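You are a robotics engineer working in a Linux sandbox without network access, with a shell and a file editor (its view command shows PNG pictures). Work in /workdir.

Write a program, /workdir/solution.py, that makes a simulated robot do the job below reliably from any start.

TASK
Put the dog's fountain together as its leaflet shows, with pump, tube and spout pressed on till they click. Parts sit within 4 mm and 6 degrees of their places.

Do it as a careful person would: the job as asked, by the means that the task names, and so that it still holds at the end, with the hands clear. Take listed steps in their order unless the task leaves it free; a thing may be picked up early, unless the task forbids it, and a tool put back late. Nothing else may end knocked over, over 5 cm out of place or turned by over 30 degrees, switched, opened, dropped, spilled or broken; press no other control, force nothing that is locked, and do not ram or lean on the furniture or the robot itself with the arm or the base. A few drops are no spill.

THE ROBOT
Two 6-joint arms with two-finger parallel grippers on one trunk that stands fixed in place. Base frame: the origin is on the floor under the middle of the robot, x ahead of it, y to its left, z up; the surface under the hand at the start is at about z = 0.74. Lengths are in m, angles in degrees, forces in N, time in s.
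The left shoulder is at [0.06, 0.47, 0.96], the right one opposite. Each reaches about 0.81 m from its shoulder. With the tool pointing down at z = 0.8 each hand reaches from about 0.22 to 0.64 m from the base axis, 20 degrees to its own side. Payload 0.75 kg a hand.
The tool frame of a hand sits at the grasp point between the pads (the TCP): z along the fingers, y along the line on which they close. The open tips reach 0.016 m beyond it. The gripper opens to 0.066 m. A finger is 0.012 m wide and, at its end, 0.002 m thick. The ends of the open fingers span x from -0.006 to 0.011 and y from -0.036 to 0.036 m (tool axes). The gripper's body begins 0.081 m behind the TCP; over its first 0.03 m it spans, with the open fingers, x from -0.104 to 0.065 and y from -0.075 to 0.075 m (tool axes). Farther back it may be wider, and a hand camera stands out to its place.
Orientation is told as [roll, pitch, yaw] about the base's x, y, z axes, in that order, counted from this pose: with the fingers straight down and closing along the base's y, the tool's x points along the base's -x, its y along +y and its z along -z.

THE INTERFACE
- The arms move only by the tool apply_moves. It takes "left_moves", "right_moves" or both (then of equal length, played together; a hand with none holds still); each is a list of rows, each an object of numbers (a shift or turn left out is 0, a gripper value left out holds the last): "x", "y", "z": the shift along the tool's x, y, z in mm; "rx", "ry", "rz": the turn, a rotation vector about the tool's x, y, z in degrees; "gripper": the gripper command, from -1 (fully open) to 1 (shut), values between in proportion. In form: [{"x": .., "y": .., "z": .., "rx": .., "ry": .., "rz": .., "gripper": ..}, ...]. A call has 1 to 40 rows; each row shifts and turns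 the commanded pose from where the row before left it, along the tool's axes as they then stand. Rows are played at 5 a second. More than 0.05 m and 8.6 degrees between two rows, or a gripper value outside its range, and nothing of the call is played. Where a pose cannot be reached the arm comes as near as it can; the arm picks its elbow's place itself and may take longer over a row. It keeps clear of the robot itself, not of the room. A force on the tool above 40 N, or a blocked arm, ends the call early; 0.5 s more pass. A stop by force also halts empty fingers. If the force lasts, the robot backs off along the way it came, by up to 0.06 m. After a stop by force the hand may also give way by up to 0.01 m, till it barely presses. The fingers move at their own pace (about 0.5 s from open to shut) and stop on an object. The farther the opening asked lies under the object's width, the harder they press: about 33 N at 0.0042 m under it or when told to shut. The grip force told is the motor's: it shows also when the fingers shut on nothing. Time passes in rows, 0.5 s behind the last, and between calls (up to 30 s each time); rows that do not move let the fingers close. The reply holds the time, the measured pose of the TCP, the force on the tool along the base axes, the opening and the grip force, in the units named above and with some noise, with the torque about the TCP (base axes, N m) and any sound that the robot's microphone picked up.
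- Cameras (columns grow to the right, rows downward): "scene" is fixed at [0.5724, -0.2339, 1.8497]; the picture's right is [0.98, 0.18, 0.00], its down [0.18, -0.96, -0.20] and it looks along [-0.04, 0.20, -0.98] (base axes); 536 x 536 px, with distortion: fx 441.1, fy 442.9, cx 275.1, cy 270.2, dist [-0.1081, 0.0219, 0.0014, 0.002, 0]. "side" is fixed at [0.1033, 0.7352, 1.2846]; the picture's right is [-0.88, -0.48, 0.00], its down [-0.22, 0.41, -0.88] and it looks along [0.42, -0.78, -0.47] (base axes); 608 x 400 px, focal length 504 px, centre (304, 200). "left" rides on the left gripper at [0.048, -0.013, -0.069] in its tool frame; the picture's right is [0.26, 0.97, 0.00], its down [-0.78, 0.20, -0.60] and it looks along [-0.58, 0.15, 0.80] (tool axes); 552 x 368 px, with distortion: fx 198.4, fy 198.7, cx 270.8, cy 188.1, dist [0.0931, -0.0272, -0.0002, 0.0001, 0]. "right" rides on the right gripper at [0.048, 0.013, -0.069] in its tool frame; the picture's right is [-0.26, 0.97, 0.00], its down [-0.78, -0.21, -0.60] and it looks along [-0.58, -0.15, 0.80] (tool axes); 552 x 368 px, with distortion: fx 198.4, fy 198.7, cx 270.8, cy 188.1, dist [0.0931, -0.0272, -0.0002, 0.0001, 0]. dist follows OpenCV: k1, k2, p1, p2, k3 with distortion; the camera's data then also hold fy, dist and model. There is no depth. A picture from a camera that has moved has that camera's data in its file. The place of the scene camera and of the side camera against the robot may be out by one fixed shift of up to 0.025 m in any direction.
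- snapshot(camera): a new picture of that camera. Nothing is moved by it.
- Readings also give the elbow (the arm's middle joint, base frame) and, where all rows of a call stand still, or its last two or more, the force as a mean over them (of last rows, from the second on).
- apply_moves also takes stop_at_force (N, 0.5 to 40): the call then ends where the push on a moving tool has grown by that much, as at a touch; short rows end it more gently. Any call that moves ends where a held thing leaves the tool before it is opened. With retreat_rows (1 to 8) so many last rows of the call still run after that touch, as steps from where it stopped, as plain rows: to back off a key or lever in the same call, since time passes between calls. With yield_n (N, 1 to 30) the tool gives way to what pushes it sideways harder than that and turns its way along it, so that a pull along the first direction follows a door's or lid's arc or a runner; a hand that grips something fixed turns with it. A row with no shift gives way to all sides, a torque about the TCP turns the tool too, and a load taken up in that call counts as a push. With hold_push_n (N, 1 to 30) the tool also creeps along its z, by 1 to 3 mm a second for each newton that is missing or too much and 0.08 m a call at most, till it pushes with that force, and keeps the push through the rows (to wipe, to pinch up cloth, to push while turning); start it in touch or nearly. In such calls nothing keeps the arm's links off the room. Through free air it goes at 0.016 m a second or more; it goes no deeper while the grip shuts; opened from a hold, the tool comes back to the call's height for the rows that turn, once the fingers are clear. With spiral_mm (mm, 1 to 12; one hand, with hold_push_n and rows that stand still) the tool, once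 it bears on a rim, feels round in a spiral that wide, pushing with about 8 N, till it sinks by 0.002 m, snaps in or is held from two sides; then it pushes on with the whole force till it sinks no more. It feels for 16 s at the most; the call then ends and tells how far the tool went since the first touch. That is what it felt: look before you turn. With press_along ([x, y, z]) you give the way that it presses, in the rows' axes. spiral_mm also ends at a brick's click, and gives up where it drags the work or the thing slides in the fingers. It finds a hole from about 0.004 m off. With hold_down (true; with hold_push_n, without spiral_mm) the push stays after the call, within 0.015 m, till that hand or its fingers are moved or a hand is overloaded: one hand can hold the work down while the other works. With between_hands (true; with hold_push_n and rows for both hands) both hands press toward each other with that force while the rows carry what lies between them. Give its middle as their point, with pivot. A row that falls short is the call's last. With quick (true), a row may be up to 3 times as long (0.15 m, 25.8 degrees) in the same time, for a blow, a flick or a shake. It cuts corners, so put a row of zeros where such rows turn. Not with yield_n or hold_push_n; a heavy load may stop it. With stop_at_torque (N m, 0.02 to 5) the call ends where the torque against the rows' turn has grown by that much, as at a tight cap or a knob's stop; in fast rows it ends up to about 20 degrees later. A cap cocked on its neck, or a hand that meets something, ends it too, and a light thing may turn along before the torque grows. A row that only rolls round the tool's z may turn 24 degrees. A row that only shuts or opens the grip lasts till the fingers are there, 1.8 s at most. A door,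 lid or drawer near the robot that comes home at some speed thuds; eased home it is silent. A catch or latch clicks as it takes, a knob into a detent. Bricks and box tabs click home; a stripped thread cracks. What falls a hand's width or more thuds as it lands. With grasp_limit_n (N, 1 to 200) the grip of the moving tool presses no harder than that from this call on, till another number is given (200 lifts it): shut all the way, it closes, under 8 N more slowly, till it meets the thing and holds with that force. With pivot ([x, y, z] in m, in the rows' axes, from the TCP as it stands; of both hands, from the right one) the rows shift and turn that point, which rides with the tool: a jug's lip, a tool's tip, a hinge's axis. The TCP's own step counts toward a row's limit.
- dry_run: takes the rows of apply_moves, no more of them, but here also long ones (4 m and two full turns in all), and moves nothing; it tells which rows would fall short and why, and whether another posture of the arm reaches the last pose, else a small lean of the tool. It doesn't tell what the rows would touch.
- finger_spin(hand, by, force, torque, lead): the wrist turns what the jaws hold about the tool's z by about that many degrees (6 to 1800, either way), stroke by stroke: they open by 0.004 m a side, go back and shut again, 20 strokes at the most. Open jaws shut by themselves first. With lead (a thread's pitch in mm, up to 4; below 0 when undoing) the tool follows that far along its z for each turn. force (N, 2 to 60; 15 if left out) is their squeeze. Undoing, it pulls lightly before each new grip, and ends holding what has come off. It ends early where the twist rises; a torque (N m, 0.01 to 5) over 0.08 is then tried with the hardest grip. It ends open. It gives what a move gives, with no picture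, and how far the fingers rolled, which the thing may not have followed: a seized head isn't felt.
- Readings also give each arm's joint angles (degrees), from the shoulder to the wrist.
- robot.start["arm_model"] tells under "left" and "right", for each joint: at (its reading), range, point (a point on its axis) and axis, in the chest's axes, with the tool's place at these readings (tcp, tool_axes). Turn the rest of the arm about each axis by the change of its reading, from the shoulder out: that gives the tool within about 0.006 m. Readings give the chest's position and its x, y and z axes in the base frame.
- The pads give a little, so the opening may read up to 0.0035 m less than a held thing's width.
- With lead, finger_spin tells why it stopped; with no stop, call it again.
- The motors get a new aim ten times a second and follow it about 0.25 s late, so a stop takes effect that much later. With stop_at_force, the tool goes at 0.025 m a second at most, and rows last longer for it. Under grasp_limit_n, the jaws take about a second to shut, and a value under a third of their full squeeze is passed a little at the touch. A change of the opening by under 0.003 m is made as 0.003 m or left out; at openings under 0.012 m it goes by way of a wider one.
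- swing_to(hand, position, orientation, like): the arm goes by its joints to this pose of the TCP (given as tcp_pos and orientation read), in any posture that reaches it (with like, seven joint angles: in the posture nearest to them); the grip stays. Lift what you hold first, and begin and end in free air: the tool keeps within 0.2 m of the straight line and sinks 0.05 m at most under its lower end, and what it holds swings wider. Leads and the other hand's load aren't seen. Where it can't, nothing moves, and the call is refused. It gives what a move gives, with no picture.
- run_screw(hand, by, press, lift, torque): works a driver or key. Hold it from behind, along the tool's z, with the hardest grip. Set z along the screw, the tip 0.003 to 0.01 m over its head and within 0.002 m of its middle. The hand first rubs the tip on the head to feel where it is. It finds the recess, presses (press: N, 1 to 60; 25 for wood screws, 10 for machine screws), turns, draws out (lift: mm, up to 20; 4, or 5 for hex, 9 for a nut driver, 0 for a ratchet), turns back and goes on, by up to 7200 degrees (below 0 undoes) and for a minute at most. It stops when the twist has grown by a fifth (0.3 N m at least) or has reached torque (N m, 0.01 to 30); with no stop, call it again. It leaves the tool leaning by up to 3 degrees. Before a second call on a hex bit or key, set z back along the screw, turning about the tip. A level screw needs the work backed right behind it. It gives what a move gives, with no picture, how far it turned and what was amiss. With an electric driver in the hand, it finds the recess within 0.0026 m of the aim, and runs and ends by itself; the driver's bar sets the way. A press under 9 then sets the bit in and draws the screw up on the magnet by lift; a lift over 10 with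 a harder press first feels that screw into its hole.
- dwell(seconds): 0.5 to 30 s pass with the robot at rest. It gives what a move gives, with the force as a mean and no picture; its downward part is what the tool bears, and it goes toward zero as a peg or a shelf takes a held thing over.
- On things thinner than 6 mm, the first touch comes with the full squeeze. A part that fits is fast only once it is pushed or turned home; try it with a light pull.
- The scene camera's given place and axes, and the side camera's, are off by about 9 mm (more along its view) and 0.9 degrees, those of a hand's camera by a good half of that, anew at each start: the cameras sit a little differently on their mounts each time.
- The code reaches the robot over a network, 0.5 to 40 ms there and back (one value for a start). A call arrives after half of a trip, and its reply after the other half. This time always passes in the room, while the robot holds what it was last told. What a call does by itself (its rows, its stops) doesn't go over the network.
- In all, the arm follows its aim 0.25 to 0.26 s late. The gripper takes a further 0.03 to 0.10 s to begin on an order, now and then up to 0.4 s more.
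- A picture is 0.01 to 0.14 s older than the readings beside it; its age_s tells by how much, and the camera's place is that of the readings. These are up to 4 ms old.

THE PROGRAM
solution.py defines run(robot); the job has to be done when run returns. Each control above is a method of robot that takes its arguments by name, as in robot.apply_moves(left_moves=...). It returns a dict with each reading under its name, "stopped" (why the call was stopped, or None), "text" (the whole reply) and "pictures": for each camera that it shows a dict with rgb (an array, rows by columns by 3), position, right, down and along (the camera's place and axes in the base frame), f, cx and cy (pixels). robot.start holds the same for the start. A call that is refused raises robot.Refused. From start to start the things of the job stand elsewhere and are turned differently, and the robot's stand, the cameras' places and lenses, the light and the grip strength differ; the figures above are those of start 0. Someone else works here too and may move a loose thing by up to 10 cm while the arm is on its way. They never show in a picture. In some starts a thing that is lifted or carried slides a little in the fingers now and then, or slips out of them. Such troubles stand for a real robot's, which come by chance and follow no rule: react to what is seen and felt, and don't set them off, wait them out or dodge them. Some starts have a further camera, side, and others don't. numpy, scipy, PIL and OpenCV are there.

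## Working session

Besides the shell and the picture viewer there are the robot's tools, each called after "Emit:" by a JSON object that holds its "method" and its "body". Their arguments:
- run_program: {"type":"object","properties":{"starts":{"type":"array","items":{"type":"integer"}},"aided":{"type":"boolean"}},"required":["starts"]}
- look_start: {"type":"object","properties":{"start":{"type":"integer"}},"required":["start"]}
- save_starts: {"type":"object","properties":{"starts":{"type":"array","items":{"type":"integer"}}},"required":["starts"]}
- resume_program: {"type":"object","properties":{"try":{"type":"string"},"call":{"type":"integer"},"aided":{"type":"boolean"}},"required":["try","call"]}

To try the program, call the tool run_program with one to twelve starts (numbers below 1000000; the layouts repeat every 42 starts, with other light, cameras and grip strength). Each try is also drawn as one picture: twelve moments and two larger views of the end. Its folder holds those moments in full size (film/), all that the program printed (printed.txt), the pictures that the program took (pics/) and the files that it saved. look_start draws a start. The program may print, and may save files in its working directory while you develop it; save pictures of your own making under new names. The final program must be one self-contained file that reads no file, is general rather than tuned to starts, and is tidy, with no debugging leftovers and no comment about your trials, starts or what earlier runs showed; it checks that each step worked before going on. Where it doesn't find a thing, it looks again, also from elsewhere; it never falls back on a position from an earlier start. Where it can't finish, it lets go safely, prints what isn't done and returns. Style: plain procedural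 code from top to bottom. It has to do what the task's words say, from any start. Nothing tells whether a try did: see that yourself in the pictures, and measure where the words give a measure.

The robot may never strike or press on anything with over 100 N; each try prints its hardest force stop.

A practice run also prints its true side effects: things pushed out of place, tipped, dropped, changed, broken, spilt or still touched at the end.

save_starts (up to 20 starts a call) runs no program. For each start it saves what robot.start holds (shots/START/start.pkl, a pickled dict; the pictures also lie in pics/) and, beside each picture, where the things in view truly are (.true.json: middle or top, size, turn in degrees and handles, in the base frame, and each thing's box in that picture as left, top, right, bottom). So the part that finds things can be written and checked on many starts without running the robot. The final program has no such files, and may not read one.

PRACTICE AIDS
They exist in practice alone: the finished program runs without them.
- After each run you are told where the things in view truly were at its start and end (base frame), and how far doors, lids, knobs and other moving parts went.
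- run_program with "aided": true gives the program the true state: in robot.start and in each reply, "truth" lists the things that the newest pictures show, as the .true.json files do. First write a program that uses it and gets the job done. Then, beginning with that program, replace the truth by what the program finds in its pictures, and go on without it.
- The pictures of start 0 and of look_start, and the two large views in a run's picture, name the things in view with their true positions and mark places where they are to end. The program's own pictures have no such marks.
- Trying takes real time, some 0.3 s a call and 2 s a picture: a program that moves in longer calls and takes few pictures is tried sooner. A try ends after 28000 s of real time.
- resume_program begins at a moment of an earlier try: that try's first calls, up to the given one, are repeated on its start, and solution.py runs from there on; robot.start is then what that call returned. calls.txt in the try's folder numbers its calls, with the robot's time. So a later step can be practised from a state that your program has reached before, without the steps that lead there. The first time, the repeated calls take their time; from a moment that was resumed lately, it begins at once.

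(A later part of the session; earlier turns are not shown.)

Emit:
{"method": "run_program", "body": {"starts": [5,11,1,3,8,12], "aided": true}}

```text
start 5: the program ran to its end; ended at 583 s after 314 calls; force stops 0; side effects: none; picture: runs/028_start5/film.png
truly, at the start (base frame, m): fountain basin middle [0.533, 0.062, 0.787], turned 10.0 degrees; foam ring middle [0.365, -0.211, 0.761], turned 69.0 degrees; filter tray middle [0.549, 0.272, 0.762], turned -155.0 degrees; carbon filter middle [0.348, 0.305, 0.757], turned -112.0 degrees; carbon filter middle [0.34, 0.163, 0.757], turned -122.0 degrees; drinking plate middle [0.547, -0.248, 0.762], turned 177.0 degrees; water pump middle [0.329, 0.401, 0.77], turned -76.0 degrees; riser tube middle [0.331, -0.092, 0.788], turned -89.0 degrees; spout cap middle [0.521, -0.105, 0.763], turned 155.0 degrees; beige work board middle [0.43, -0.005, 0.749], turned -89.0 degrees
truly, at the end (base frame, m): fountain basin middle [0.355, 0.029, 0.787], turned 13.0 degrees; foam ring middle [0.356, 0.035, 0.786], turned 93.0 degrees; filter tray middle [0.549, 0.272, 0.762], turned -155.0 degrees; carbon filter middle [0.347, 0.305, 0.757], turned -112.0 degrees; carbon filter middle [0.339, 0.163, 0.757], turned -122.0 degrees; drinking plate middle [0.547, -0.248, 0.762], turned 177.0 degrees; water pump middle [0.355, 0.029, 0.776], turned -113.0 degrees; riser tube middle [0.331, -0.093, 0.788], turned -89.0 degrees; spout cap middle [0.52, -0.105, 0.763], turned 155.0 degrees; folded blue shorts middle [0.412, 0.745, 0.764], turned -89.0 degrees; folded grey shorts middle [0.404, 0.742, 0.748], turned -91.0 degrees
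While fitting the ring: the ring is not in its seat.
While fitting the ring: the ring is not in sight.
While fitting the ring: the ring is not in sight.
While fitting the ring: the ring is not in sight.
While fitting the ring: the ring is not in sight.
While fitting the ring: the ring is not in sight.
While fitting the ring: the ring is not in sight.
Not fitted: ring, tube, tray, first filter, second filter, plate, cap.

start 11: the program ran to its end; ended at 696 s after 368 calls; force stops 0; side effects: none; picture: runs/028_start11/film.png
truly, at the start (base frame, m): fountain basin middle [0.501, 0.025, 0.787], turned -14.0 degrees; foam ring middle [0.295, 0.035, 0.761], turned -114.0 degrees; filter tray middle [0.499, 0.282, 0.762], turned -173.0 degrees; carbon filter middle [0.34, 0.408, 0.757], turned -171.0 degrees; carbon filter middle [0.298, 0.286, 0.757], turned 13.0 degrees; drinking plate middle [0.518, -0.243, 0.762], turned -15.0 degrees; water pump middle [0.342, 0.143, 0.77], turned 150.0 degrees; riser tube middle [0.322, -0.048, 0.788], turned -91.0 degrees; spout cap middle [0.327, -0.211, 0.763], turned 20.0 degrees; beige work board middle [0.423, 0.036, 0.749], turned -91.0 degrees
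truly, at the end (base frame, m): fountain basin middle [0.339, 0.107, 0.787], turned 3.0 degrees; foam ring middle [0.338, 0.108, 0.782], turned -69.0 degrees; filter tray middle [0.499, 0.282, 0.762], turned -173.0 degrees; carbon filter middle [0.34, 0.408, 0.757], turned -171.0 degrees; carbon filter middle [0.298, 0.286, 0.757], turned 13.0 degrees; drinking plate middle [0.517, -0.243, 0.762], turned -15.0 degrees; water pump middle [0.339, 0.107, 0.776], turned 168.0 degrees; riser tube middle [0.322, -0.048, 0.788], turned -91.0 degrees; spout cap middle [0.327, -0.211, 0.763], turned 20.0 degrees; folded blue shorts middle [0.412, 0.745, 0.764], turned -89.0 degrees; folded grey shorts middle [0.404, 0.742, 0.748], turned -91.0 degrees
While fitting the ring: the ring does not sit right.
While fitting the ring: there is no way to bring the ring to its seat.
While fitting the ring: the ring is not in sight.
While fitting the ring: there is no way to bring the ring to its seat.
While fitting the ring: the ring is not in sight.
While fitting the ring: the ring is not in sight.
Not fitted: ring, tube, tray, first filter, second filter, plate, cap.

start 1: the program ran to its end; ended at 794 s after 383 calls; force stops 0; side effects: none; picture: runs/028_start1/film.png
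truly, at the start (base frame, m): fountain basin middle [0.551, 0.023, 0.787], turned -94.0 degrees; foam ring middle [0.535, -0.191, 0.761], turned 159.0 degrees; filter tray middle [0.555, 0.233, 0.762], turned -13.0 degrees; carbon filter middle [0.394, 0.32, 0.757], turned -143.0 degrees; carbon filter middle [0.393, 0.208, 0.757], turned 16.0 degrees; drinking plate middle [0.579, -0.374, 0.762], turned -62.0 degrees; water pump middle [0.376, 0.106, 0.77], turned -132.0 degrees; riser tube middle [0.38, -0.108, 0.788], turned -91.0 degrees; spout cap middle [0.357, -0.296, 0.763], turned 141.0 degrees; beige work board middle [0.481, -0.024, 0.749], turned -91.0 degrees
truly, at the end (base frame, m): fountain basin middle [0.488, -0.047, 0.787], turned -66.0 degrees; foam ring middle [0.506, -0.033, 0.785], turned 121.0 degrees; filter tray middle [0.555, 0.233, 0.762], turned -13.0 degrees; carbon filter middle [0.394, 0.32, 0.757], turned -143.0 degrees; carbon filter middle [0.393, 0.208, 0.757], turned 16.0 degrees; drinking plate middle [0.579, -0.374, 0.762], turned -62.0 degrees; water pump middle [0.488, -0.047, 0.776], turned -128.0 degrees; riser tube middle [0.38, -0.108, 0.788], turned -91.0 degrees; spout cap middle [0.357, -0.296, 0.763], turned 141.0 degrees; folded blue shorts middle [0.462, 0.745, 0.764], turned -89.0 degrees; folded grey shorts middle [0.454, 0.742, 0.748], turned -91.0 degrees
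While fitting the ring: the ring is not in its seat.
While fitting the ring: the ring is not in sight.
While fitting the ring: the ring is not in sight.
While fitting the ring: the ring is not in sight.
While fitting the ring: the ring is not in sight.
While fitting the ring: there is no way to bring the ring to its seat.
While fitting the ring: the ring is not in sight.
Not fitted: ring, tube, tray, first filter, second filter, plate, cap.

start 3: the program ran to its end; ended at 729 s after 356 calls; force stops 0; side effects: none; picture: runs/028_start3/film.png
truly, at the start (base frame, m): fountain basin middle [0.471, 0.09, 0.787], turned -176.0 degrees; foam ring middle [0.358, -0.219, 0.761], turned 164.0 degrees; filter tray middle [0.586, 0.273, 0.762], turned -175.0 degrees; carbon filter middle [0.413, 0.405, 0.757], turned -120.0 degrees; carbon filter middle [0.336, 0.241, 0.757], turned -88.0 degrees; drinking plate middle [0.566, -0.172, 0.762], turned 143.0 degrees; water pump middle [0.502, 0.396, 0.77], turned -150.0 degrees; riser tube middle [0.368, -0.012, 0.788], turned -89.0 degrees; spout cap middle [0.313, -0.097, 0.763], turned 52.0 degrees; beige work board middle [0.466, 0.075, 0.749], turned -89.0 degrees; folded blue shorts middle [0.462, 0.745, 0.764], turned -89.0 degrees; folded grey shorts middle [0.454, 0.742, 0.748], turned -91.0 degrees
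truly, at the end (base frame, m): fountain basin middle [0.471, 0.09, 0.787], turned -176.0 degrees; foam ring middle [0.487, 0.074, 0.785], turned -138.0 degrees; filter tray middle [0.586, 0.273, 0.762], turned -175.0 degrees; carbon filter middle [0.414, 0.405, 0.757], turned -120.0 degrees; carbon filter middle [0.336, 0.241, 0.757], turned -88.0 degrees; drinking plate middle [0.566, -0.172, 0.762], turned 143.0 degrees; water pump middle [0.471, 0.09, 0.776], turned 177.0 degrees; riser tube middle [0.368, -0.013, 0.788], turned -89.0 degrees; spout cap middle [0.313, -0.097, 0.763], turned 52.0 degrees; folded blue shorts middle [0.462, 0.745, 0.764], turned -89.0 degrees; folded grey shorts middle [0.454, 0.742, 0.748], turned -91.0 degrees
While fitting the ring: the ring is not in its seat.
While fitting the ring: the ring is not in sight.
While fitting the ring: the ring is not in sight.
While fitting the ring: the ring is not in sight.
While fitting the ring: the ring is not in sight.
While fitting the ring: the ring is not in sight.
Not fitted: ring, tube, tray, first filter, second filter, plate, cap.

start 8: the program ran to its end; ended at 584 s after 325 calls; force stops 0; side effects: none; picture: runs/028_start8/film.png
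truly, at the start (base frame, m): fountain basin middle [0.554, -0.013, 0.787], turned -10.0 degrees; foam ring middle [0.378, 0.075, 0.761], turned 28.0 degrees; filter tray middle [0.574, 0.325, 0.762], turned 76.0 degrees; carbon filter middle [0.357, 0.346, 0.757], turned -128.0 degrees; carbon filter middle [0.435, 0.195, 0.757], turned 71.0 degrees; drinking plate middle [0.531, -0.323, 0.762], turned 89.0 degrees; water pump middle [0.43, 0.342, 0.77], turned 1.0 degrees; riser tube middle [0.377, -0.097, 0.788], turned -89.0 degrees; spout cap middle [0.39, -0.168, 0.763], turned 136.0 degrees; beige work board middle [0.476, -0.01, 0.749], turned -89.0 degrees
truly, at the end (base frame, m): fountain basin middle [0.344, 0.026, 0.787], turned 9.0 degrees; foam ring middle [0.343, 0.028, 0.784], turned 70.0 degrees; filter tray middle [0.573, 0.325, 0.762], turned 76.0 degrees; carbon filter middle [0.356, 0.346, 0.757], turned -128.0 degrees; carbon filter middle [0.435, 0.195, 0.757], turned 71.0 degrees; drinking plate middle [0.531, -0.323, 0.762], turned 89.0 degrees; water pump middle [0.344, 0.026, 0.776], turned 23.0 degrees; riser tube middle [0.377, -0.097, 0.788], turned -89.0 degrees; spout cap middle [0.39, -0.168, 0.763], turned 136.0 degrees; folded blue shorts middle [0.412, 0.745, 0.764], turned -89.0 degrees; folded grey shorts middle [0.404, 0.742, 0.748], turned -91.0 degrees
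truly, parts that move: laundry light switch turns from -7 (shut) to 7 (open) degrees: 7 at the start, 7 to 7 on the way, 7 at the end
While fitting the ring: the ring does not sit right.
While fitting the ring: the ring is not in sight.
While fitting the ring: the ring is not in sight.
While fitting the ring: the ring is not in sight.
While fitting the ring: the ring is not in sight.
While fitting the ring: the ring is not in sight.
Not fitted: ring, tube, tray, first filter, second filter, plate, cap.

start 12: the program ran to its end; ended at 607 s after 512 calls; force stops 0; side effects: none; picture: runs/028_start12/film.png
truly, at the start (base frame, m): fountain basin middle [0.594, -0.039, 0.787], turned -165.0 degrees; foam ring middle [0.389, -0.013, 0.761], turned -88.0 degrees; filter tray middle [0.598, 0.243, 0.762], turned -44.0 degrees; carbon filter middle [0.413, 0.331, 0.757], turned -12.0 degrees; carbon filter middle [0.365, 0.171, 0.757], turned -125.0 degrees; drinking plate middle [0.61, -0.272, 0.762], turned 75.0 degrees; water pump middle [0.35, 0.089, 0.77], turned 74.0 degrees; riser tube middle [0.393, -0.098, 0.788], turned -88.0 degrees; spout cap middle [0.422, -0.229, 0.763], turned -70.0 degrees; beige work board middle [0.489, -0.009, 0.749], turned -88.0 degrees
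truly, at the end (base frame, m): fountain basin middle [0.421, 0.015, 0.787], turned 147.0 degrees; foam ring middle [0.421, 0.015, 0.772], turned -79.0 degrees; filter tray middle [0.422, 0.014, 0.808], turned -33.0 degrees; carbon filter middle [0.376, 0.045, 0.807], turned -23.0 degrees; carbon filter middle [0.47, -0.017, 0.807], turned -129.0 degrees; drinking plate middle [0.422, 0.016, 0.83], turned 147.0 degrees; water pump middle [0.421, 0.015, 0.776], turned 49.0 degrees; riser tube middle [0.421, 0.015, 0.824], turned -67.0 degrees; spout cap middle [0.421, 0.015, 0.864], turned -42.0 degrees; folded blue shorts middle [0.462, 0.695, 0.764], turned -89.0 degrees; folded grey shorts middle [0.454, 0.692, 0.748], turned -91.0 degrees
The fountain is put together.
```

```bash
cd /workdir; ls; ls work work/src; wc -l work/src/*; ls runs | tail -20
```

```text
pics
runs
shots
solution.py
start0
work
work:
__pycache__
a.png
b.png
basin.pkl
cal_007_start10.pkl
cal_007_start11.pkl
calfit.py
d23.py
dbg.py
dev.py
ed.py
exp.py
fit.py
full_exp.py
geo.py
held.py
lib.py
list.txt
m0.png
m12.png
m18.png
m24.png
m6.png
mont.py
o1.txt
o2.txt
plate.pkl
plot.py
poses1.pkl
rep.py
sheet.py
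show.py
src
stats.py
t.py
tboot.py
tfind.py
tplan.py
tray.pkl

work/src:
p0_head.py
p1_arm.py
p2_shapes.py
p3_vision.py
p4_estimate.py
p5_find.py
p6_travel.py
p7_plan.py
p8_look.py
p9_act.py
  120 work/src/p0_head.py
  247 work/src/p1_arm.py
  159 work/src/p2_shapes.py
  147 work/src/p3_vision.py
  165 work/src/p4_estimate.py
  129 work/src/p5_find.py
   60 work/src/p6_travel.py
  211 work/src/p7_plan.py
  124 work/src/p8_look.py
  231 work/src/p9_act.py
 1593 total
023_start27
023_start28
023_start6
023_start7
023_start9
024_start10
024_start5
025_start10
025_start11
025_start5
026_start10
026_start5
027_start13
027_start5
028_start1
028_start11
028_start12
028_start3
028_start5
028_start8
```

```bash
cd /workdir/work; cat src/p0*.py src/p1*.py src/p2*.py
```

```text
"""Puts the dog's fountain together: pump, foam ring, tube, tray, two filters, plate and spout.

Lengths are in metres and angles in radians. A pose is a 4 x 4 matrix in the base frame.
"""
from types import SimpleNamespace

import cv2
import numpy as np

DEG = np.pi / 180
MM = 0.001
HANDS = ("left", "right")

# All that the program knows; run() fills it in.
world = SimpleNamespace()


class Trouble(Exception):
    """A step did not work out."""


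# ---------------------------------------------------------------- geometry

def turn(vector):
    return cv2.Rodrigues(np.array(vector, float))[0]


def turn_vector(matrix):
    return cv2.Rodrigues(np.ascontiguousarray(matrix))[0].ravel()


def about_x(angle):
    c, s = np.cos(angle), np.sin(angle)
    return np.array([[1, 0, 0], [0, c, -s], [0, s, c]])


def about_y(angle):
    c, s = np.cos(angle), np.sin(angle)
    return np.array([[c, 0, s], [0, 1, 0], [-s, 0, c]])


def about_z(angle):
    c, s = np.cos(angle), np.sin(angle)
    return np.array([[c, -s, 0], [s, c, 0], [0, 0, 1]])


def pose_of(position, axes=None):
    pose = np.eye(4)
    pose[:3, 3] = position
    if axes is not None:
        pose[:3, :3] = axes
    return pose


def inverse(pose):
    return pose_of(-pose[:3, :3].T @ pose[:3, 3], pose[:3, :3].T)


def apply(pose, points):
    return np.asarray(points) @ pose[:3, :3].T + pose[:3, 3]


def shifted(pose, shift):
    return pose_of(pose[:3, 3] + shift, pose[:3, :3])


def raised(pose, height):
    return shifted(pose, [0, 0, height])


def unit(vectors):
    return vectors / (np.linalg.norm(vectors, axis=-1, keepdims=True) + 1e-12)


def wrap(angle, period=2 * np.pi):
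    return (angle + period / 2) % period - period / 2


def yaw_of(pose):
    return np.arctan2(pose[1, 0], pose[0, 0])


def tilt_of(pose):
    return np.arccos(np.clip(pose[2, 2], -1, 1))


def pose_from(step):
    """The pose of a small step: three shifts and a rotation vector."""
    return pose_of(step[:3], turn(step[3:]))


def step_from(pose):
    return np.r_[pose[:3, 3], turn_vector(pose[:3, :3])]


def adjoint(pose):
    """Carries a small step from the frame that the pose describes into the frame that it is given in."""
    x, y, z = pose[:3, 3]
    matrix = np.zeros((6, 6))
    matrix[:3, :3] = matrix[3:, 3:] = pose[:3, :3]
    matrix[:3, 3:] = np.array([[0, -z, y], [z, 0, -x], [-y, x, 0]]) @ pose[:3, :3]
    return matrix


def squared(axes):
    """The rotation nearest to a matrix."""
    left, _, right = np.linalg.svd(axes)
    return left @ right


def between(first, second, share):
    swing = turn_vector(second[:3, :3] @ first[:3, :3].T)
    return pose_of(first[:3, 3] + share * (second[:3, 3] - first[:3, 3]), turn(share * swing) @ first[:3, :3])


def gap_between(first, second):
    """Distance and angle from one pose to another."""
    cosine = (np.sum(first[:3, :3] * second[:3, :3]) - 1) / 2
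    return np.linalg.norm(first[:3, 3] - second[:3, 3]), np.arccos(np.clip(cosine, -1, 1))


# ---------------------------------------------------------------- the arms

SHOULDER = {"left": np.array([0.06, 0.47, 0.96]), "right": np.array([0.06, -0.47, 0.96])}
UPPER_ARM, FOREARM, HAND_LENGTH = 0.3058, 0.300, 0.1997
REACH = 0.594                                        # from shoulder to wrist, with the elbow still bent
STIFFNESS = np.array([43, 265, 227, 10.4, 37, 10.4])  # of the joints, N m per radian
POINTING_DOWN = np.diag([-1.0, 1.0, -1.0])
OPEN = 0.066
TIP = 0.016                                          # the fingertips reach this far beyond the TCP


def links(hand, q):
    """The tool's pose at the joint angles q, with the axis of each joint and a point on it."""
    waist = about_z(q[0])
    fore = waist @ about_y(q[1] + q[2])
    rolled = fore @ about_z(q[3])
    axes = rolled @ about_y(q[4]) @ about_z(q[5])
    elbow = SHOULDER[hand] + UPPER_ARM * (waist @ about_y(q[1]))[:, 2]
    wrist = elbow + FOREARM * fore[:, 2]
    joint_axes = np.array([waist[:, 2], waist[:, 1], waist[:, 1], fore[:, 2], rolled[:, 1], axes[:, 2]])
    points = np.array([SHOULDER[hand], SHOULDER[hand], elbow, wrist, wrist, wrist])
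    return pose_of(wrist + HAND_LENGTH * axes[:, 2], axes), joint_axes, points


def solve_joints(hand, pose):
    wrist = pose[:3, 3] - HAND_LENGTH * pose[:3, 2] - SHOULDER[hand]
    elbow = np.arccos(np.clip((wrist @ wrist - UPPER_ARM ** 2 - FOREARM ** 2) / (2 * UPPER_ARM * FOREARM), -1, 1))
    waist = np.arctan2(wrist[1], wrist[0])
    shoulder = np.arctan2(np.hypot(wrist[0], wrist[1]), wrist[2])
    shoulder -= np.arctan2(FOREARM * np.sin(elbow), UPPER_ARM + FOREARM * np.cos(elbow))
    rest = (about_z(waist) @ about_y(shoulder + elbow)).T @ pose[:3, :3]
    return np.array([waist, shoulder, elbow, np.arctan2(rest[1, 2], rest[0, 2]),
                     np.arccos(np.clip(rest[2, 2], -1, 1)), np.arctan2(rest[2, 1], -rest[2, 0])])


def tool_pose(hand, q=None):
    """Where the tool truly is, given what has been learnt of the arm's errors."""
    arm = world.arms[hand]
    return shifted(links(hand, (arm.q if q is None else q) + arm.error[:6])[0], arm.error[6:9])


def joints_for(hand, pose):
    """The joint readings at which the tool truly has this pose."""
    error = world.arms[hand].error
    return solve_joints(hand, shifted(pose, -error[6:9])) - error[:6]


def jacobian(hand, q, point):
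    """Shift and turn of a point that rides with the tool, per radian of each joint."""
    error = world.arms[hand].error
    _, axes, points = links(hand, q + error[:6])
    return np.hstack([np.cross(axes, point - error[6:9] - points), axes]).T


def stretch(hand, pose):
    """Distance from the shoulder to the wrist that a pose asks for."""
    q = joints_for(hand, pose)
    if q[2] + world.arms[hand].error[2] > 1e-6:
        return np.sqrt(UPPER_ARM ** 2 + FOREARM ** 2 + 2 * UPPER_ARM * FOREARM * np.cos(q[2]))
    return np.linalg.norm(pose[:3, 3] - HAND_LENGTH * pose[:3, 2] - SHOULDER[hand] - world.arms[hand].error[6:9])


def reachable(hand, pose):
    q = joints_for(hand, pose) / DEG
    return 0.24 < stretch(hand, pose) < REACH and q[1] < 78 and abs(q[3]) < 80 and 14 < q[4] < 120 and abs(q[5]) < 160


def within_reach(hand, pose):
    """The pose, drawn toward the shoulder as far as needed."""
    inward = unit((SHOULDER[hand] - pose[:3, 3] + HAND_LENGTH * pose[:3, 2]) * [1, 1, 0])
    for _ in range(4):
        pose = shifted(pose, inward * max(0, stretch(hand, pose) - REACH))
    return pose


def bearing(hand, point):
    return np.arctan2(point[1] - SHOULDER[hand][1], point[0] - SHOULDER[hand][0])


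def hand_axes(heading, lean=0.0):
    """Tool axes with the jaws closing level and across the heading, the fingers leaning along it."""
    return about_z(heading) @ about_y(-lean) @ POINTING_DOWN


def take_readings(reply):
    for hand, arm in world.arms.items():
        roll, pitch, yaw = np.array(reply[hand + "_orientation"]) * DEG
        axes = about_z(yaw) @ about_y(pitch) @ about_x(roll) @ POINTING_DOWN
        arm.q = solve_joints(hand, pose_of(reply[hand + "_tcp_pos"], axes))
        arm.angles = reply[hand + "_joint angles"]
        arm.width = reply[hand + "_gripper_width"]
        arm.force = np.array(reply.get(hand + "_mean force", reply[hand + "_wrist_force"]))
    world.clicks += any(line.startswith("heard") and ("snap" in line or "click" in line)
                        for line in reply["text"].splitlines())


def leads(hand, q):
    """How far the command has to lead each joint when it turns backward (row 0) or forward (row 1)."""
    upper, fore = np.sin(q[1]), np.sin(q[1] + q[2])
    return world.arms[hand].trim + DEG * np.array([
        [-0.25, -0.25 - 1.55 * upper - 0.76 * fore, -1.15, -0.08, -0.1, -0.3],
        [0.2, 0.1 - 0.62 * upper - 0.1 * fore, -0.12, 0.08, 0.1, 0.3]])


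def play(hand, commands, rest=0):
    """Send joint commands as rows of apply_moves."""
    arm = world.arms[hand]
    poses = [links(hand, arm.command)[0]]
    for command in commands:
        first, goal = poses[-1], links(hand, command)[0]
        distance, angle = gap_between(first, goal)
        count = int(max(distance / 0.048, angle / (8.3 * DEG))) + 1
        poses += [between(first, goal, (i + 1) / count) for i in range(count)]
    steps = [step_from(inverse(first) @ second) / np.repeat([MM, DEG], 3) for first, second in zip(poses, poses[1:])]
    rows = [dict(zip(("x", "y", "z", "rx", "ry", "rz"), step.tolist())) for step in steps] + [{}] * rest
    for first in range(0, len(rows), 40):
        reply = world.robot.apply_moves(**{hand + "_moves": rows[first:first + 40]})
        take_readings(reply)
        if reply["stopped"]:
            arm.command = arm.q.copy()
            if "left the tool" in reply["stopped"] and arm.width > 0.01:
                # The jaws have not shut, so a soft part may only have crept; the next picture will tell.
                nearest = np.argmin([np.abs(command - arm.q).sum() for command in commands])
                return play(hand, commands[nearest:], rest)
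            if "measured" not in reply["stopped"]:
                anchor(hand, tool_pose(hand))
            raise Trouble(f"the {hand} arm {reply['stopped']}")
    arm.command = np.array(commands[-1])


def anchor(hand, pose):
    """Swing to a pose in free air; the arm's command is then known exactly."""
    arm = world.arms[hand]
    q = joints_for(hand, pose)
    read = links(hand, q)[0]
    axes = read[:3, :3] @ POINTING_DOWN
    angles = np.array([np.arctan2(axes[2, 1], axes[2, 2]), -np.arcsin(axes[2, 0]), yaw_of(axes)]) / DEG
    take_readings(world.robot.swing_to(hand=hand, position=read[:3, 3].tolist(), orientation=angles.tolist(),
                                       like=list(arm.angles)))
    arm.command = q


def follow(hand, poses, rest=0):
    """Go through poses, with each joint's command leading by its friction and sag."""
    arm = world.arms[hand]
    commands, last = [], arm.q
    for pose in poses:
        q = joints_for(hand, pose)
        moving = np.abs(q - last) > 0.12 * DEG
        arm.forward = np.where(moving, q > last, arm.forward)
        last = np.where(moving, q, last)
        lead = leads(hand, q)
        commands.append(q + np.where(arm.forward, lead[1], lead[0]))
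    play(hand, commands, rest)


def straight(first, second, step=0.03):
    distance, angle = gap_between(first, second)
    count = int(max(distance / step, angle / (6 * DEG))) + 1
    return [between(first, second, (i + 1) / count) for i in range(count)]


def glide(hand, goal, step=0.03):
    follow(hand, [within_reach(hand, pose) for pose in straight(tool_pose(hand), goal, step)])


def nudge(hand, goal, point, lift=True, free=True):
    """One fine correction of a point on the tool. The wrist has little friction and does the sideways
    part; the shoulder does the height; waist and elbow rest."""
    arm = world.arms[hand]
    now = tool_pose(hand)
    miss = apply(goal, point) - apply(now, point)
    twist = turn_vector(goal[:3, :3] @ now[:3, :3].T)[2]
    rates = jacobian(hand, arm.q, apply(now, point))
    used, rows = ([1, 3, 4, 5], [0, 1, 2, 5]) if lift else ([3, 4, 5], [0, 1, 5])
    wanted = arm.q.copy()
    wanted[used] += np.linalg.solve(rates[rows][:, used], np.r_[miss, 0, 0, twist][rows])
    lead = leads(hand, arm.q)
    command = wanted + lead.mean(0)
    if lift:
        arm.forward[1] = wanted[1] > arm.q[1]
        command[1] = wanted[1] + lead[int(arm.forward[1]), 1]
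    # The robot ignores very small changes of its aim; a short roll to and fro makes it take them.
    play(hand, [command + [0, 0, 0, 0, 0, 1.3 * DEG], command])
    if free:
        off = np.clip(wanted - arm.q, -0.6 * DEG, 0.6 * DEG)
        arm.trim[:, 3:] += 0.2 * off[3:]
        arm.trim[int(arm.forward[1]), 1] += 0.4 * off[1] * lift
        arm.trim = np.clip(arm.trim, -DEG, DEG)


def settle(hand, goal, point, across, height=1.5 * MM, twist=2 * DEG):
    """Correct until a point on the tool is where the goal has it."""
    arm = world.arms[hand]
    for attempt in range(12):
        now = tool_pose(hand)
        miss = apply(goal, point) - apply(now, point)
        off = joints_for(hand, goal) - arm.q
        if attempt < 3 and max(abs(off[0]) / 0.4, abs(off[2]) / 0.8) > DEG:
            follow(hand, [goal])
            off = np.clip(joints_for(hand, goal) - arm.q, -DEG, DEG)
            arm.trim[arm.forward[:3].astype(int), [0, 1, 2]] += 0.5 * off[:3]
        elif np.hypot(miss[0], miss[1]) > across or abs(miss[2]) > height or abs(yaw_of(goal @ inverse(now))) > twist:
            nudge(hand, goal, point, lift=abs(miss[2]) > 0.7 * height)
        else:
            return True
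    return False


def sink(hand, goal, point, floor):
    """Go down over the goal in short steps, to the height `floor` above it or till something bears the hand.
    Returns the height at which it came to rest."""
    def height():
        return (apply(tool_pose(hand), point) - apply(goal, point))[2]

    stalls = 0
    while stalls < 3 and (before := height()) > floor + 1.5 * MM:
        step = min(before - floor, 7 * MM) if stalls == 0 else (3 + 3.5 * stalls) * MM
        nudge(hand, raised(goal, before - step), point, free=False)
        stalls = 0 if before - height() > min(step / 3, 1.5 * MM) else stalls + 1
    return height()


def bear_down(hand, goal, point, force, rest=1):
    """Push straight down through a point on the tool, wherever its height has come to be."""
    arm = world.arms[hand]
    now = apply(tool_pose(hand), point)
    q = joints_for(hand, raised(goal, now[2] - apply(goal, point)[2]))
    q[[0, 2]] = arm.q[[0, 2]]
    rates = jacobian(hand, q, apply(tool_pose(hand, q), point))
    miss = np.r_[apply(goal, point)[:2], now[2]] - apply(tool_pose(hand, q), point)
    q[[1, 3, 4]] += np.linalg.solve(rates[:3, [1, 3, 4]], miss)
    lead = leads(hand, q)
    command = q + lead.mean(0) - force * rates[2] / STIFFNESS
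    command[1] += (lead[1, 1] - lead[0, 1]) / 2
    play(hand, [command], rest)


def set_jaws(hand, width):
    arm = world.arms[hand]
    command, row = arm.command, {"gripper": float(np.clip(1 - 2 * width / OPEN, -1, 1))}
    reply = world.robot.apply_moves(**{hand + "_moves": [row]})
    take_readings(reply)
    if reply["stopped"]:
        arm.command = arm.q.copy()
        play(hand, [command])
# ---------------------------------------------------------------- the shapes of the parts

CELL, RIM = 0.25 * MM, 45 * MM                       # grid and margin of the distance tables
ANY, DARK, BLUE, INDIGO = np.array([[0, 0, 0], [1, 0, 0], [0, 1, 0], [0, 0.8, 0.7]])


def lathe(profile, core=(0, 0), at=(0, 0)):
    """A profile swept round a rectangle, or round a point if the core is left out; all in mm.

    The profile lists radius and height, outward along the foot and back along the top. Letters mark the
    corners that show in pictures: o as the outline, in the part's own tone; s as an outline in any tone;
    w as the edge of a darker wall; h as the edge of a darker middle. A single corner is a mere marking.
    """
    corners = [item.split() for item in profile.split(",")]
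    radius, height = np.array([corner[:2] for corner in corners], float).T * MM
    core = np.array(core) * MM
    count = int(np.clip(radius.max() / (2.5 * MM), 2, 9))
    bases, angles = [], []
    for quarter, signs in enumerate(([1, 1], [-1, 1], [-1, -1], [1, -1])):
        first, last = core * signs, core * [-signs[1], signs[0]]
        length = int(min(np.linalg.norm(last - first) / (6.5 * MM), 24))
        bases += [first] * count + [first + (last - first) * (i + 0.5) / length for i in range(length)]
        angles += [quarter + (i + 0.5) / count for i in range(count)] + [quarter + 1] * length
    angles = np.array(angles) * np.pi / 2
    body = SimpleNamespace(radius=radius, height=height, core=core, at=np.array(at) * MM, table=None,
                           marks=["".join(corner[2:]) for corner in corners],
                           bases=np.c_[np.array(bases) + np.array(at) * MM, 0 * angles],
                           outward=np.c_[np.cos(angles), np.sin(angles), 0 * angles])
    if len(corners) > 1:
        solid = np.zeros((int((height.max() + 2 * RIM) / CELL), int((radius.max() + 2 * RIM) / CELL)), np.uint8)
        polygon = (np.c_[np.where(radius > 0, radius, -RIM), height] + RIM) / CELL
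        cv2.fillPoly(solid, [np.round(polygon).astype(np.int32)], 1)
        body.table = CELL * (cv2.distanceTransform(1 - solid, cv2.DIST_L2, 5) - cv2.distanceTransform(solid, cv2.DIST_L2, 5))
    return body


def shape(tone, *bodies):
    """A part, with its origin in the middle of its foot."""
    main = bodies[0]
    return SimpleNamespace(tone=tone, bodies=bodies, core=main.core, radius=main.radius.max(), round=not main.core.any(),
                           hull=np.concatenate(main.bases + main.radius.max() * main.outward + np.array([[[0, 0, 0]], [[0, 0, main.height.max()]]])),
                           flesh=main.bases + main.radius.mean() * main.outward + [0, 0, main.height.mean()],
                           half=main.core + main.radius.max(), height=max(body.height.max() for body in bodies))


SHAPES = {
    "basin": shape(BLUE, lathe("0 0, 13 0.5, 16.3 3, 16.6 73.3 ow, 15.7 74.6 o, 13.6 75, 12.6 74 w, 12.6 6, 0 6", (88.3, 58.3)),
                   lathe("20.4 6 w, 24.6 6 w, 24.3 10 w, 21.5 9.3 w"),
                   lathe("0 38, 1 38, 1 46, 0 46", (6, 40), (94, 0)), lathe("0 38, 1 38, 1 46, 0 46", (6, 40), (-94, 0))),
    "pump": shape(DARK, lathe("0 0, 19.9 0.6 o, 19.9 27.8 o, 18.1 29.7 o, 5.3 30 sw, 5.2 39 s, 4.3 39.7 s, 0 40")),
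    "ring": shape(INDIGO, lathe("20.8 1.5 o, 22 0, 26.5 0 o, 28.8 1.7 o, 28.8 19.8 o, 26.5 22 o, 22 22, 20.8 20.4 ow")),
    "tube": shape(ANY, lathe("5.7 0 h, 8 0 o, 8 76 ow, 5.7 75.6 h")),
    "tray": shape(ANY, lathe("0 0, 11 0, 10.9 17.9 ow, 8.5 17.8 w, 8.5 4.4, 0 4.4", (87, 57)),
                  lathe("9.4 4.4, 15 4.7 w, 14.6 23.9 w, 9.4 23.9 h"),
                  *[lathe("27.5 4.4, 30 4.4, 29.9 7.6 w, 27.8 7 w", at=(x, 0)) for x in (-56, 56)],
                  *[lathe("1.5 4.8 h", (0, 14.5), (x + 7 * i, 0)) for x in (-56, 56) for i in range(-2, 3)]),
    "filter": shape(DARK, lathe("0 0, 25.9 0.5 o, 26 14.1 o, 0 14.4"), lathe("21.9 15.2 h")),
    "plate": shape(ANY, lathe("0 0, 9 0, 9 7, 16.2 6.9 o, 16.5 9.9 o, 0 10", (89.6, 59.6)),
                   lathe("10 10, 15.9 10.1 sw, 15.7 24.6 sw, 9.8 24.5 h"),
                   *[lathe("2.5 10 h", at=(x, 18 * i)) for x in (-85, 85) for i in range(-2, 3)]),
    "cap": shape(BLUE, lathe("8.3 0, 12.6 0 o, 12.6 10.3 o, 20.6 10.3 o, 20.9 20 o, 19.3 21.8 o, 12 25.3 o, 4 26.6 o, 0 26.6, 0 10, 8.3 10"),
                 lathe("3.4 26.7 h")),
    "board": shape(-BLUE, lathe("0 -10, 1 -10 o, 1 0 o, 0 0", (164, 429))),
    "peg": shape(ANY, lathe("0 0, 5.5 0, 5.5 8, 0 8")),
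}


def distance_to(kind, points):
    """From points in a part's own frame to its surface; below zero inside."""
    nearest = np.full(points.shape[:-1], RIM)
    for body in SHAPES[kind].bodies:
        if body.table is not None:
            radius = np.hypot(np.maximum(np.abs(points[..., 0] - body.at[0]) - body.core[0], 0),
                              np.maximum(np.abs(points[..., 1] - body.at[1]) - body.core[1], 0))
            rows = np.clip((points[..., 2] + RIM) / CELL + 0.5, 0, body.table.shape[0] - 1).astype(int)
            columns = np.minimum((radius + RIM) / CELL + 0.5, body.table.shape[1] - 1).astype(int)
            nearest = np.minimum(nearest, body.table[rows, columns])
    return nearest


def beyond_footprint(kind, pose, points):
    """How far points lie outside of an upright part, seen from above."""
    form = SHAPES[kind]
    over = np.abs((points[..., :2] - pose[:2, 3]) @ about_z(yaw_of(pose))[:2, :2]) - form.core
    return np.linalg.norm(np.maximum(over, 0), axis=-1) + np.minimum(over.max(-1), 0) - form.radius


def blocked(kind, points, eye, margin):
    """Which of the points a part hides from the eye, all in its own frame."""
    form = SHAPES[kind]
    rays = eye - points + 1e-9
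    bounds = (np.array([np.r_[-form.half, 0] - margin, np.r_[form.half, form.height] + margin])[:, None] - points) / rays
    first, last = np.maximum(bounds.min(0).max(1), 0), np.minimum(bounds.max(0).min(1), 1)
    hidden = first < last
    if hidden.any():
        count = int(((last - first) * np.linalg.norm(rays, axis=1))[hidden].max() / (1.6 * MM)) + 2
        shares = np.linspace(first[hidden], last[hidden], count)[..., None]
        hidden[hidden] = distance_to(kind, points[hidden] + shares * rays[hidden]).min(0) < margin
    return hidden


def edge_samples(points, tangents, sides, tone):
    """Rows of: a point, the edge's direction there, the side away from the tone, the tone."""
    return np.stack(np.broadcast_arrays(points, tangents, sides, tone), axis=1)


def edges_of(kind, eye):
    """Samples of the edges that a part shows to an eye, in its own frame."""
    form, up, samples = SHAPES[kind], np.array([0, 0, 1.0]), []
    for body in form.bodies:
        points = body.bases + body.radius[:, None, None] * body.outward + body.height[:, None, None] * up
        tangents = np.cross(up, body.outward)
        slopes = unit(np.c_[np.roll(body.height, -1) - body.height, body.radius - np.roll(body.radius, -1)])
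        normals = slopes[:, :1, None] * body.outward + slopes[:, 1:, None] * up
        facing = np.sum(normals * unit(eye - points), axis=2)
        for i, marks in enumerate(body.marks):
            wall = i if abs(slopes[i, 0]) > abs(slopes[i - 1, 0]) else i - 1
            tone = form.tone if "o" in marks else ANY
            if "o" in marks or "s" in marks:
                samples.append(edge_samples(points[i], tangents, normals[i] + normals[i - 1], tone)[facing[i] * facing[i - 1] < 0])
            if "w" in marks:
                away = points[i] - points[(i + 1) % len(points) if wall == i else wall]
                samples.append(edge_samples(points[i], tangents, unit(away), DARK)[facing[wall] > 0.25])
            if "h" in marks and (slopes[i, 1] + slopes[i - 1, 1] < 0) == (eye[2] < body.height[i]):
                samples.append(edge_samples(points[i], tangents, body.outward, DARK))
            if ("o" in marks or "s" in marks) and body.marks[(i + 1) % len(points)] and slopes[i, 0] > 0.1:
                # Where a side wall turns away from the eye.
                for j in np.flatnonzero(facing[i] * np.roll(facing[i], 1) < 0):
                    share = facing[i, j] / (facing[i, j] - facing[i, j - 1])
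                    outward = unit(body.outward[j] * (1 - share) + body.outward[j - 1] * share)
                    first, last = body.bases[j] + body.radius[i:i + 2, None] * outward + body.height[i:i + 2, None] * up
                    count = int(np.linalg.norm(last - first) / (3.5 * MM)) + 1
                    line = first + (last - first) * (np.arange(count)[:, None] + 0.5) / count
                    samples.append(edge_samples(line, unit(last - first), slopes[i, 0] * outward + slopes[i, 1] * up, tone))
    samples = np.concatenate(samples)
    return samples[~blocked(kind, samples[:, 0], eye, -0.6 * MM)]


# Cross sections of a finger in mm: z, x from and to, y from and to (counted from the face of its tip).
FINGER = np.array([(16, -3.3, 7.8, 0, 2), (-13, -11, 11, 1.9, 17), (-38, -18, 21, 3.5, 27.5), (-50, -22, 27, 4, 28),
                   (-62, -23, 26, 4.5, 27), (-76, -23, 22, 5, 26)]) * MM


def finger_corners(width):
    """By finger, cross section and corner, in the tool's frame."""
    z, x0, x1, y0, y1 = FINGER.T
    corners = np.array([[x0, y0, z], [x1, y0, z], [x1, y1, z], [x0, y1, z]]).transpose(2, 0, 1) + [0, width / 2, 0]
    return np.array([corners, corners * [1, -1, 1]])


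def finger_edges(width):
    """Samples of the fingers' outline as their own camera sees it."""
    samples = []
    for corners, sign in zip(finger_corners(width), (1, -1)):
        for first, last, side, count in ((corners[0, 2], corners[1, 2], (1, sign, 0), 14), (corners[0, 0], corners[0, 1], (0, -sign, 0), 8),
                                         (corners[0, 0], corners[2, 0], (0, -sign, 0), 14)):
            line = first + (last - first) * np.linspace(0.1, 0.9, count)[:, None]
            samples.append(edge_samples(line, unit(last - first), np.array(side, float), DARK))
    return np.concatenate(samples)
```

```bash
cd /workdir/work; cat src/p9*.py
```

```text
# ---------------------------------------------------------------- handling

def approach(hand, name, grasp):
    """Bring the open jaws down round a thing, looking on the way. Returns the tool's pose in the thing's frame."""
    take_turn(hand)
    set_jaws(hand, opening_for(name))
    planned = place_of(name) @ grasp
    above = corners_of(name)[:, 2].max() - apply(planned, PINCH)[2] + 0.014
    travel(hand, raised(planned, above + 0.025))
    for height in (above + 0.025, above):
        if not look(hand, name) or gap_between(place_of(name) @ grasp, planned)[0] > 0.02:
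            world.parts[name].seen = False
            raise Trouble(f"the {name} is not where it was")
        goal = place_of(name) @ grasp
        if height > above:
            glide(hand, raised(goal, above), 0.01)
        settle(hand, raised(goal, above), PINCH, 1.5 * MM, 4 * MM)
    if sink(hand, goal, PINCH, 2 * MM) > 5 * MM:
        raise Trouble(f"the fingers do not get down round the {name}")
    settle(hand, goal, PINCH, 0.9 * MM, 1.2 * MM)


def jaws_fit(hand, name):
    return name == "ring" or abs(world.arms[hand].width + 1.2 * MM - FITTINGS[kind_of(name)].width) < 3 * MM


def pick_up(hand, name, grasp):
    fitting = FITTINGS[kind_of(name)]
    approach(hand, name, grasp)
    if name == "ring":
        # The foam is only nipped, so that it stays round; the jaws take a while to come to rest on it.
        set_jaws(hand, 0.05)
        take_readings(world.robot.dwell(seconds=2))
    else:
        set_jaws(hand, 0)
    if not jaws_fit(hand, name):
        raise Trouble(f"the fingers did not get hold of the {name}")
    held = inverse(tool_pose(hand)) @ place_of(name)
    held = shifted(held, [0, -apply(held, [0, 0, fitting.grip])[1], 0])
    if name == "tube" and "peg" not in world.parts:
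        new_stay("peg", place_of(name), doubt(1, 1, 1, 1))
    new_stay(name, held, doubt(1, 0.8, 3, 2), hand)
    glide(hand, raised(tool_pose(hand), 0.02), 0.005)
    rise(hand)
    check_hold(hand, name)


def check_hold(hand, name, *others):
    """Look at the part in a hand, and at what it is to go onto. The jaws tell whether a hard part is still there."""
    seen = look(hand, name, *others)
    stay = world.parts[name]
    if not jaws_fit(hand, name) or name == "ring" and not seen and not right_colour(world.view, name, inverse(mount(hand)) @ stay.pose):
        del world.parts[name]
        raise Trouble(f"the {name} has slipped out of the fingers")
    if not seen and others and not look(hand, *others):
        raise Trouble(f"the {others[0]} is not where it was")


def let_go(hand, name):
    """Open the jaws and draw the hand straight up."""
    pose = place_of(name)
    set_jaws(hand, opening_for(name))
    glide(hand, raised(tool_pose(hand), SHAPES[kind_of(name)].height * (name != "basin") / 2 + 0.04), 0.01)
    return pose


def set_down(hand, name, spots):
    """Stand the part in a hand on the board, at the easiest of these poses."""
    spot = plan_release(hand, name, spots)
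    if spot is None:
        raise Trouble(f"there is no room to set the {name} down")
    travel(hand, raised(spot @ inverse(world.parts[name].pose), 0.02))
    check_hold(hand, name)
    goal, foot = spot @ inverse(world.parts[name].pose), world.parts[name].pose[:3, 3]
    sink(hand, goal, foot, -4 * MM)
    bear_down(hand, goal, foot, 0)
    new_stay(name, *resting(kind_of(name), let_go(hand, name)))
    loosen(name)
    look(hand, name)


def shift_basin(plan):
    """Pinch the basin's wall, lift that side a little and slide it over the board."""
    hand = plan.hand
    approach(hand, "basin", plan.grasp)
    set_jaws(hand, 0)
    if not 1.5 * MM < world.arms[hand].width < 9 * MM:
        raise Trouble("the fingers did not get hold of the basin")
    goal = plan.target @ inverse(place_of("basin")) @ tool_pose(hand)
    glide(hand, raised(tool_pose(hand), 0.012), 0.004)
    glide(hand, raised(goal, 0.012), 0.01)
    lead = np.zeros(3)
    for _ in range(2):
        lead += (goal[:3, 3] - tool_pose(hand)[:3, 3]) * [0.9, 0.9, 0]
        follow(hand, [shifted(raised(goal, 0.012), lead)])
    glide(hand, raised(tool_pose(hand), goal[2, 3] - tool_pose(hand)[2, 3]), 0.004)
    new_stay("basin", resting("basin", tool_pose(hand) @ inverse(goal) @ plan.target)[0], doubt(8, 0.3, 0.2, 5))
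    let_go(hand, "basin")
    look(hand, "basin")


def aim(name, seat):
    """The tool's pose that brings the held part to its seat, in line with what it goes onto."""
    mate = FITTINGS[kind_of(name)].mate
    pose = place_of("basin") @ seat
    if mate != "basin":
        top = [seat[0, 3], 0, SHAPES[mate].height]
        off = apply(place_of(mate), top) - apply(place_of("basin") @ FITTINGS[mate].seats[0], top)
        pose = shifted(pose, off * [1, 1, 0])
    return pose @ inverse(world.parts[name].pose)


def feed_in(hand, name, seat, offset):
    """Line the held part up above each opening and lower it. Returns how high above its seat it came to rest."""
    fitting, large = FITTINGS[kind_of(name)], not SHAPES[kind_of(name)].round
    for number, entry in enumerate(fitting.entries):
        if number == 0:
            glide(hand, raised(aim(name, seat), entry + 9 * MM), 0.01)
            check_hold(hand, name)
            goal, foot = shifted(aim(name, seat), offset), world.parts[name].pose[:3, 3]
        elif (height := sink(hand, goal, foot, entry + 7 * MM)) > entry + 10 * MM:
            return height
        settle(hand, raised(goal, entry + 5 * MM), foot, 1.5 * MM if number else 0.5 * MM, 2 * MM, (0.4 if large else 3) * DEG)
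    return sink(hand, goal, foot, -4 * MM)


def press_home(hand, name, seat, clicks):
    """Push harder and harder till the click."""
    goal, foot = aim(name, seat), world.parts[name].pose[:3, 3]
    goal = shifted(goal, (apply(tool_pose(hand), foot) - apply(goal, foot)) * [1, 1, 0])
    for force in range(9, 40, 3):
        if world.clicks > clicks:
            break
        bear_down(hand, goal, foot, force)
    return world.clicks > clicks


def insert(hand, name, seat):
    """Put the part in a hand into its seat and see that it sits there."""
    fitting, clicks = FITTINGS[kind_of(name)], world.clicks
    travel(hand, raised(aim(name, seat), max(fitting.entries[0] + 0.025, 0.06)))
    check_hold(hand, name, *[fountain_top()] * SHAPES[kind_of(name)].round)
    for angle in (None, 0, 120, 240):
        offset = np.zeros(3) if angle is None else about_z(angle * DEG) @ [1.2 * MM, 0, 0]
        height = feed_in(hand, name, seat, offset)
        if height < np.clip(0.6 * fitting.entries[-1], 2.5 * MM, 6 * MM) or name == "ring" and angle is not None:
            break
    else:
        rise(hand)
        raise Trouble(f"the {name} does not go in")
    clicked = not fitting.clicks or press_home(hand, name, seat, clicks)
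    bear_down(hand, tool_pose(hand), world.parts[name].pose[:3, 3], 0)
    let_go(hand, name)
    seat = pose_of(seat[:3, 3])
    new_stay(name, seat, doubt(2, 3, 3, 2), "basin")
    if not look(hand, name):
        del world.parts[name]
        raise Trouble(f"the {name} is not in its seat")
    stay = world.parts[name]
    off = step_from(inverse(seat) @ stay.pose)
    if not clicked or np.hypot(off[0], off[1]) > 3 * MM or abs(off[2]) > 4 * MM or np.hypot(off[3], off[4]) > 4.5 * DEG:
        new_stay(name, place_of(name), doubt(2, 2, 3, 2)).seen = True
        raise Trouble(f"the {name} does not sit right")
    world.done.append(name)
    stay.guess, stay.deviation = seat, doubt(0.3, 0.5, 0.5, 0.1) if fitting.clicks else doubt(1.2, 1, 0.5, 1)
    solve()


# ---------------------------------------------------------------- the job

def advance(name):
    """One move on the way to having this part in its place."""
    hand = world.parts[name].base
    if hand not in HANDS:
        if name in ("pump", "ring", "tube", "tray"):
            coming = ORDER[ORDER.index(name):3 if name != "tray" else None]
            if plan := plan_shift(coming, 1.5 if name in ("pump", "tray") else 5):
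                return shift_basin(plan)
        plan = plan_fitting(name, place_of(name))
        if plan is None or plan.cost > 6 + FITTINGS[kind_of(name)].relay:
            relay = plan_relay(name)
            if relay and (plan is None or relay.cost < plan.cost + 2):
                pick_up(relay.hand, name, relay.grasp)
                return set_down(relay.hand, name, [relay.target])
        if plan is None:
            raise Trouble(f"there is no way to bring the {name} to its seat")
        hand = plan.hand
        if not SHAPES[kind_of(name)].round:
            # The part will hide the basin, so look at that first from where the hand will then be.
            take_turn(hand)
            tool = min((plan.target @ pose_of(0, about_z(yaw)) @ plan.grasp for yaw in (0, np.pi)), key=lambda tool: effort(hand, tool))
            travel(hand, raised(tool, FITTINGS[name].entries[0] + 0.02))
            if not look(hand, fountain_top()):
                raise Trouble("the basin is not where it was")
        pick_up(hand, name, plan.grasp)
    target = plan_release(hand, name, [place_of("basin") @ seat for seat in free_seats(name)])
    if target is None:
        raise Trouble("no release")
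    insert(hand, name, inverse(place_of("basin")) @ target)


def regroup():
    """After a mishap: open the empty hands and lift both clear."""
    for hand in HANDS:
        if not held_by(hand) and world.arms[hand].width < OPEN - 0.02:
            set_jaws(hand, world.arms[hand].width + 0.02)
        rise(hand)


def run(robot):
    world.robot = robot
    start_knowledge(robot.start)
    for hand in HANDS:
        anchor(hand, raised(tool_pose(hand), 0.01))
    get_bearings()
    for name in ORDER:
        for _ in range(7):
            try:
                survey()
                advance(name)
            except Trouble as trouble:
                print(f"While fitting the {name}: {trouble}.")
                regroup()
            if name in world.done:
                break
        else:
            break
    for hand in HANDS:
        park(hand)
    left = [name for name in ORDER if name not in world.done]
    print(f"Not fitted: {', '.join(left)}." if left else "The fountain is put together.")
```

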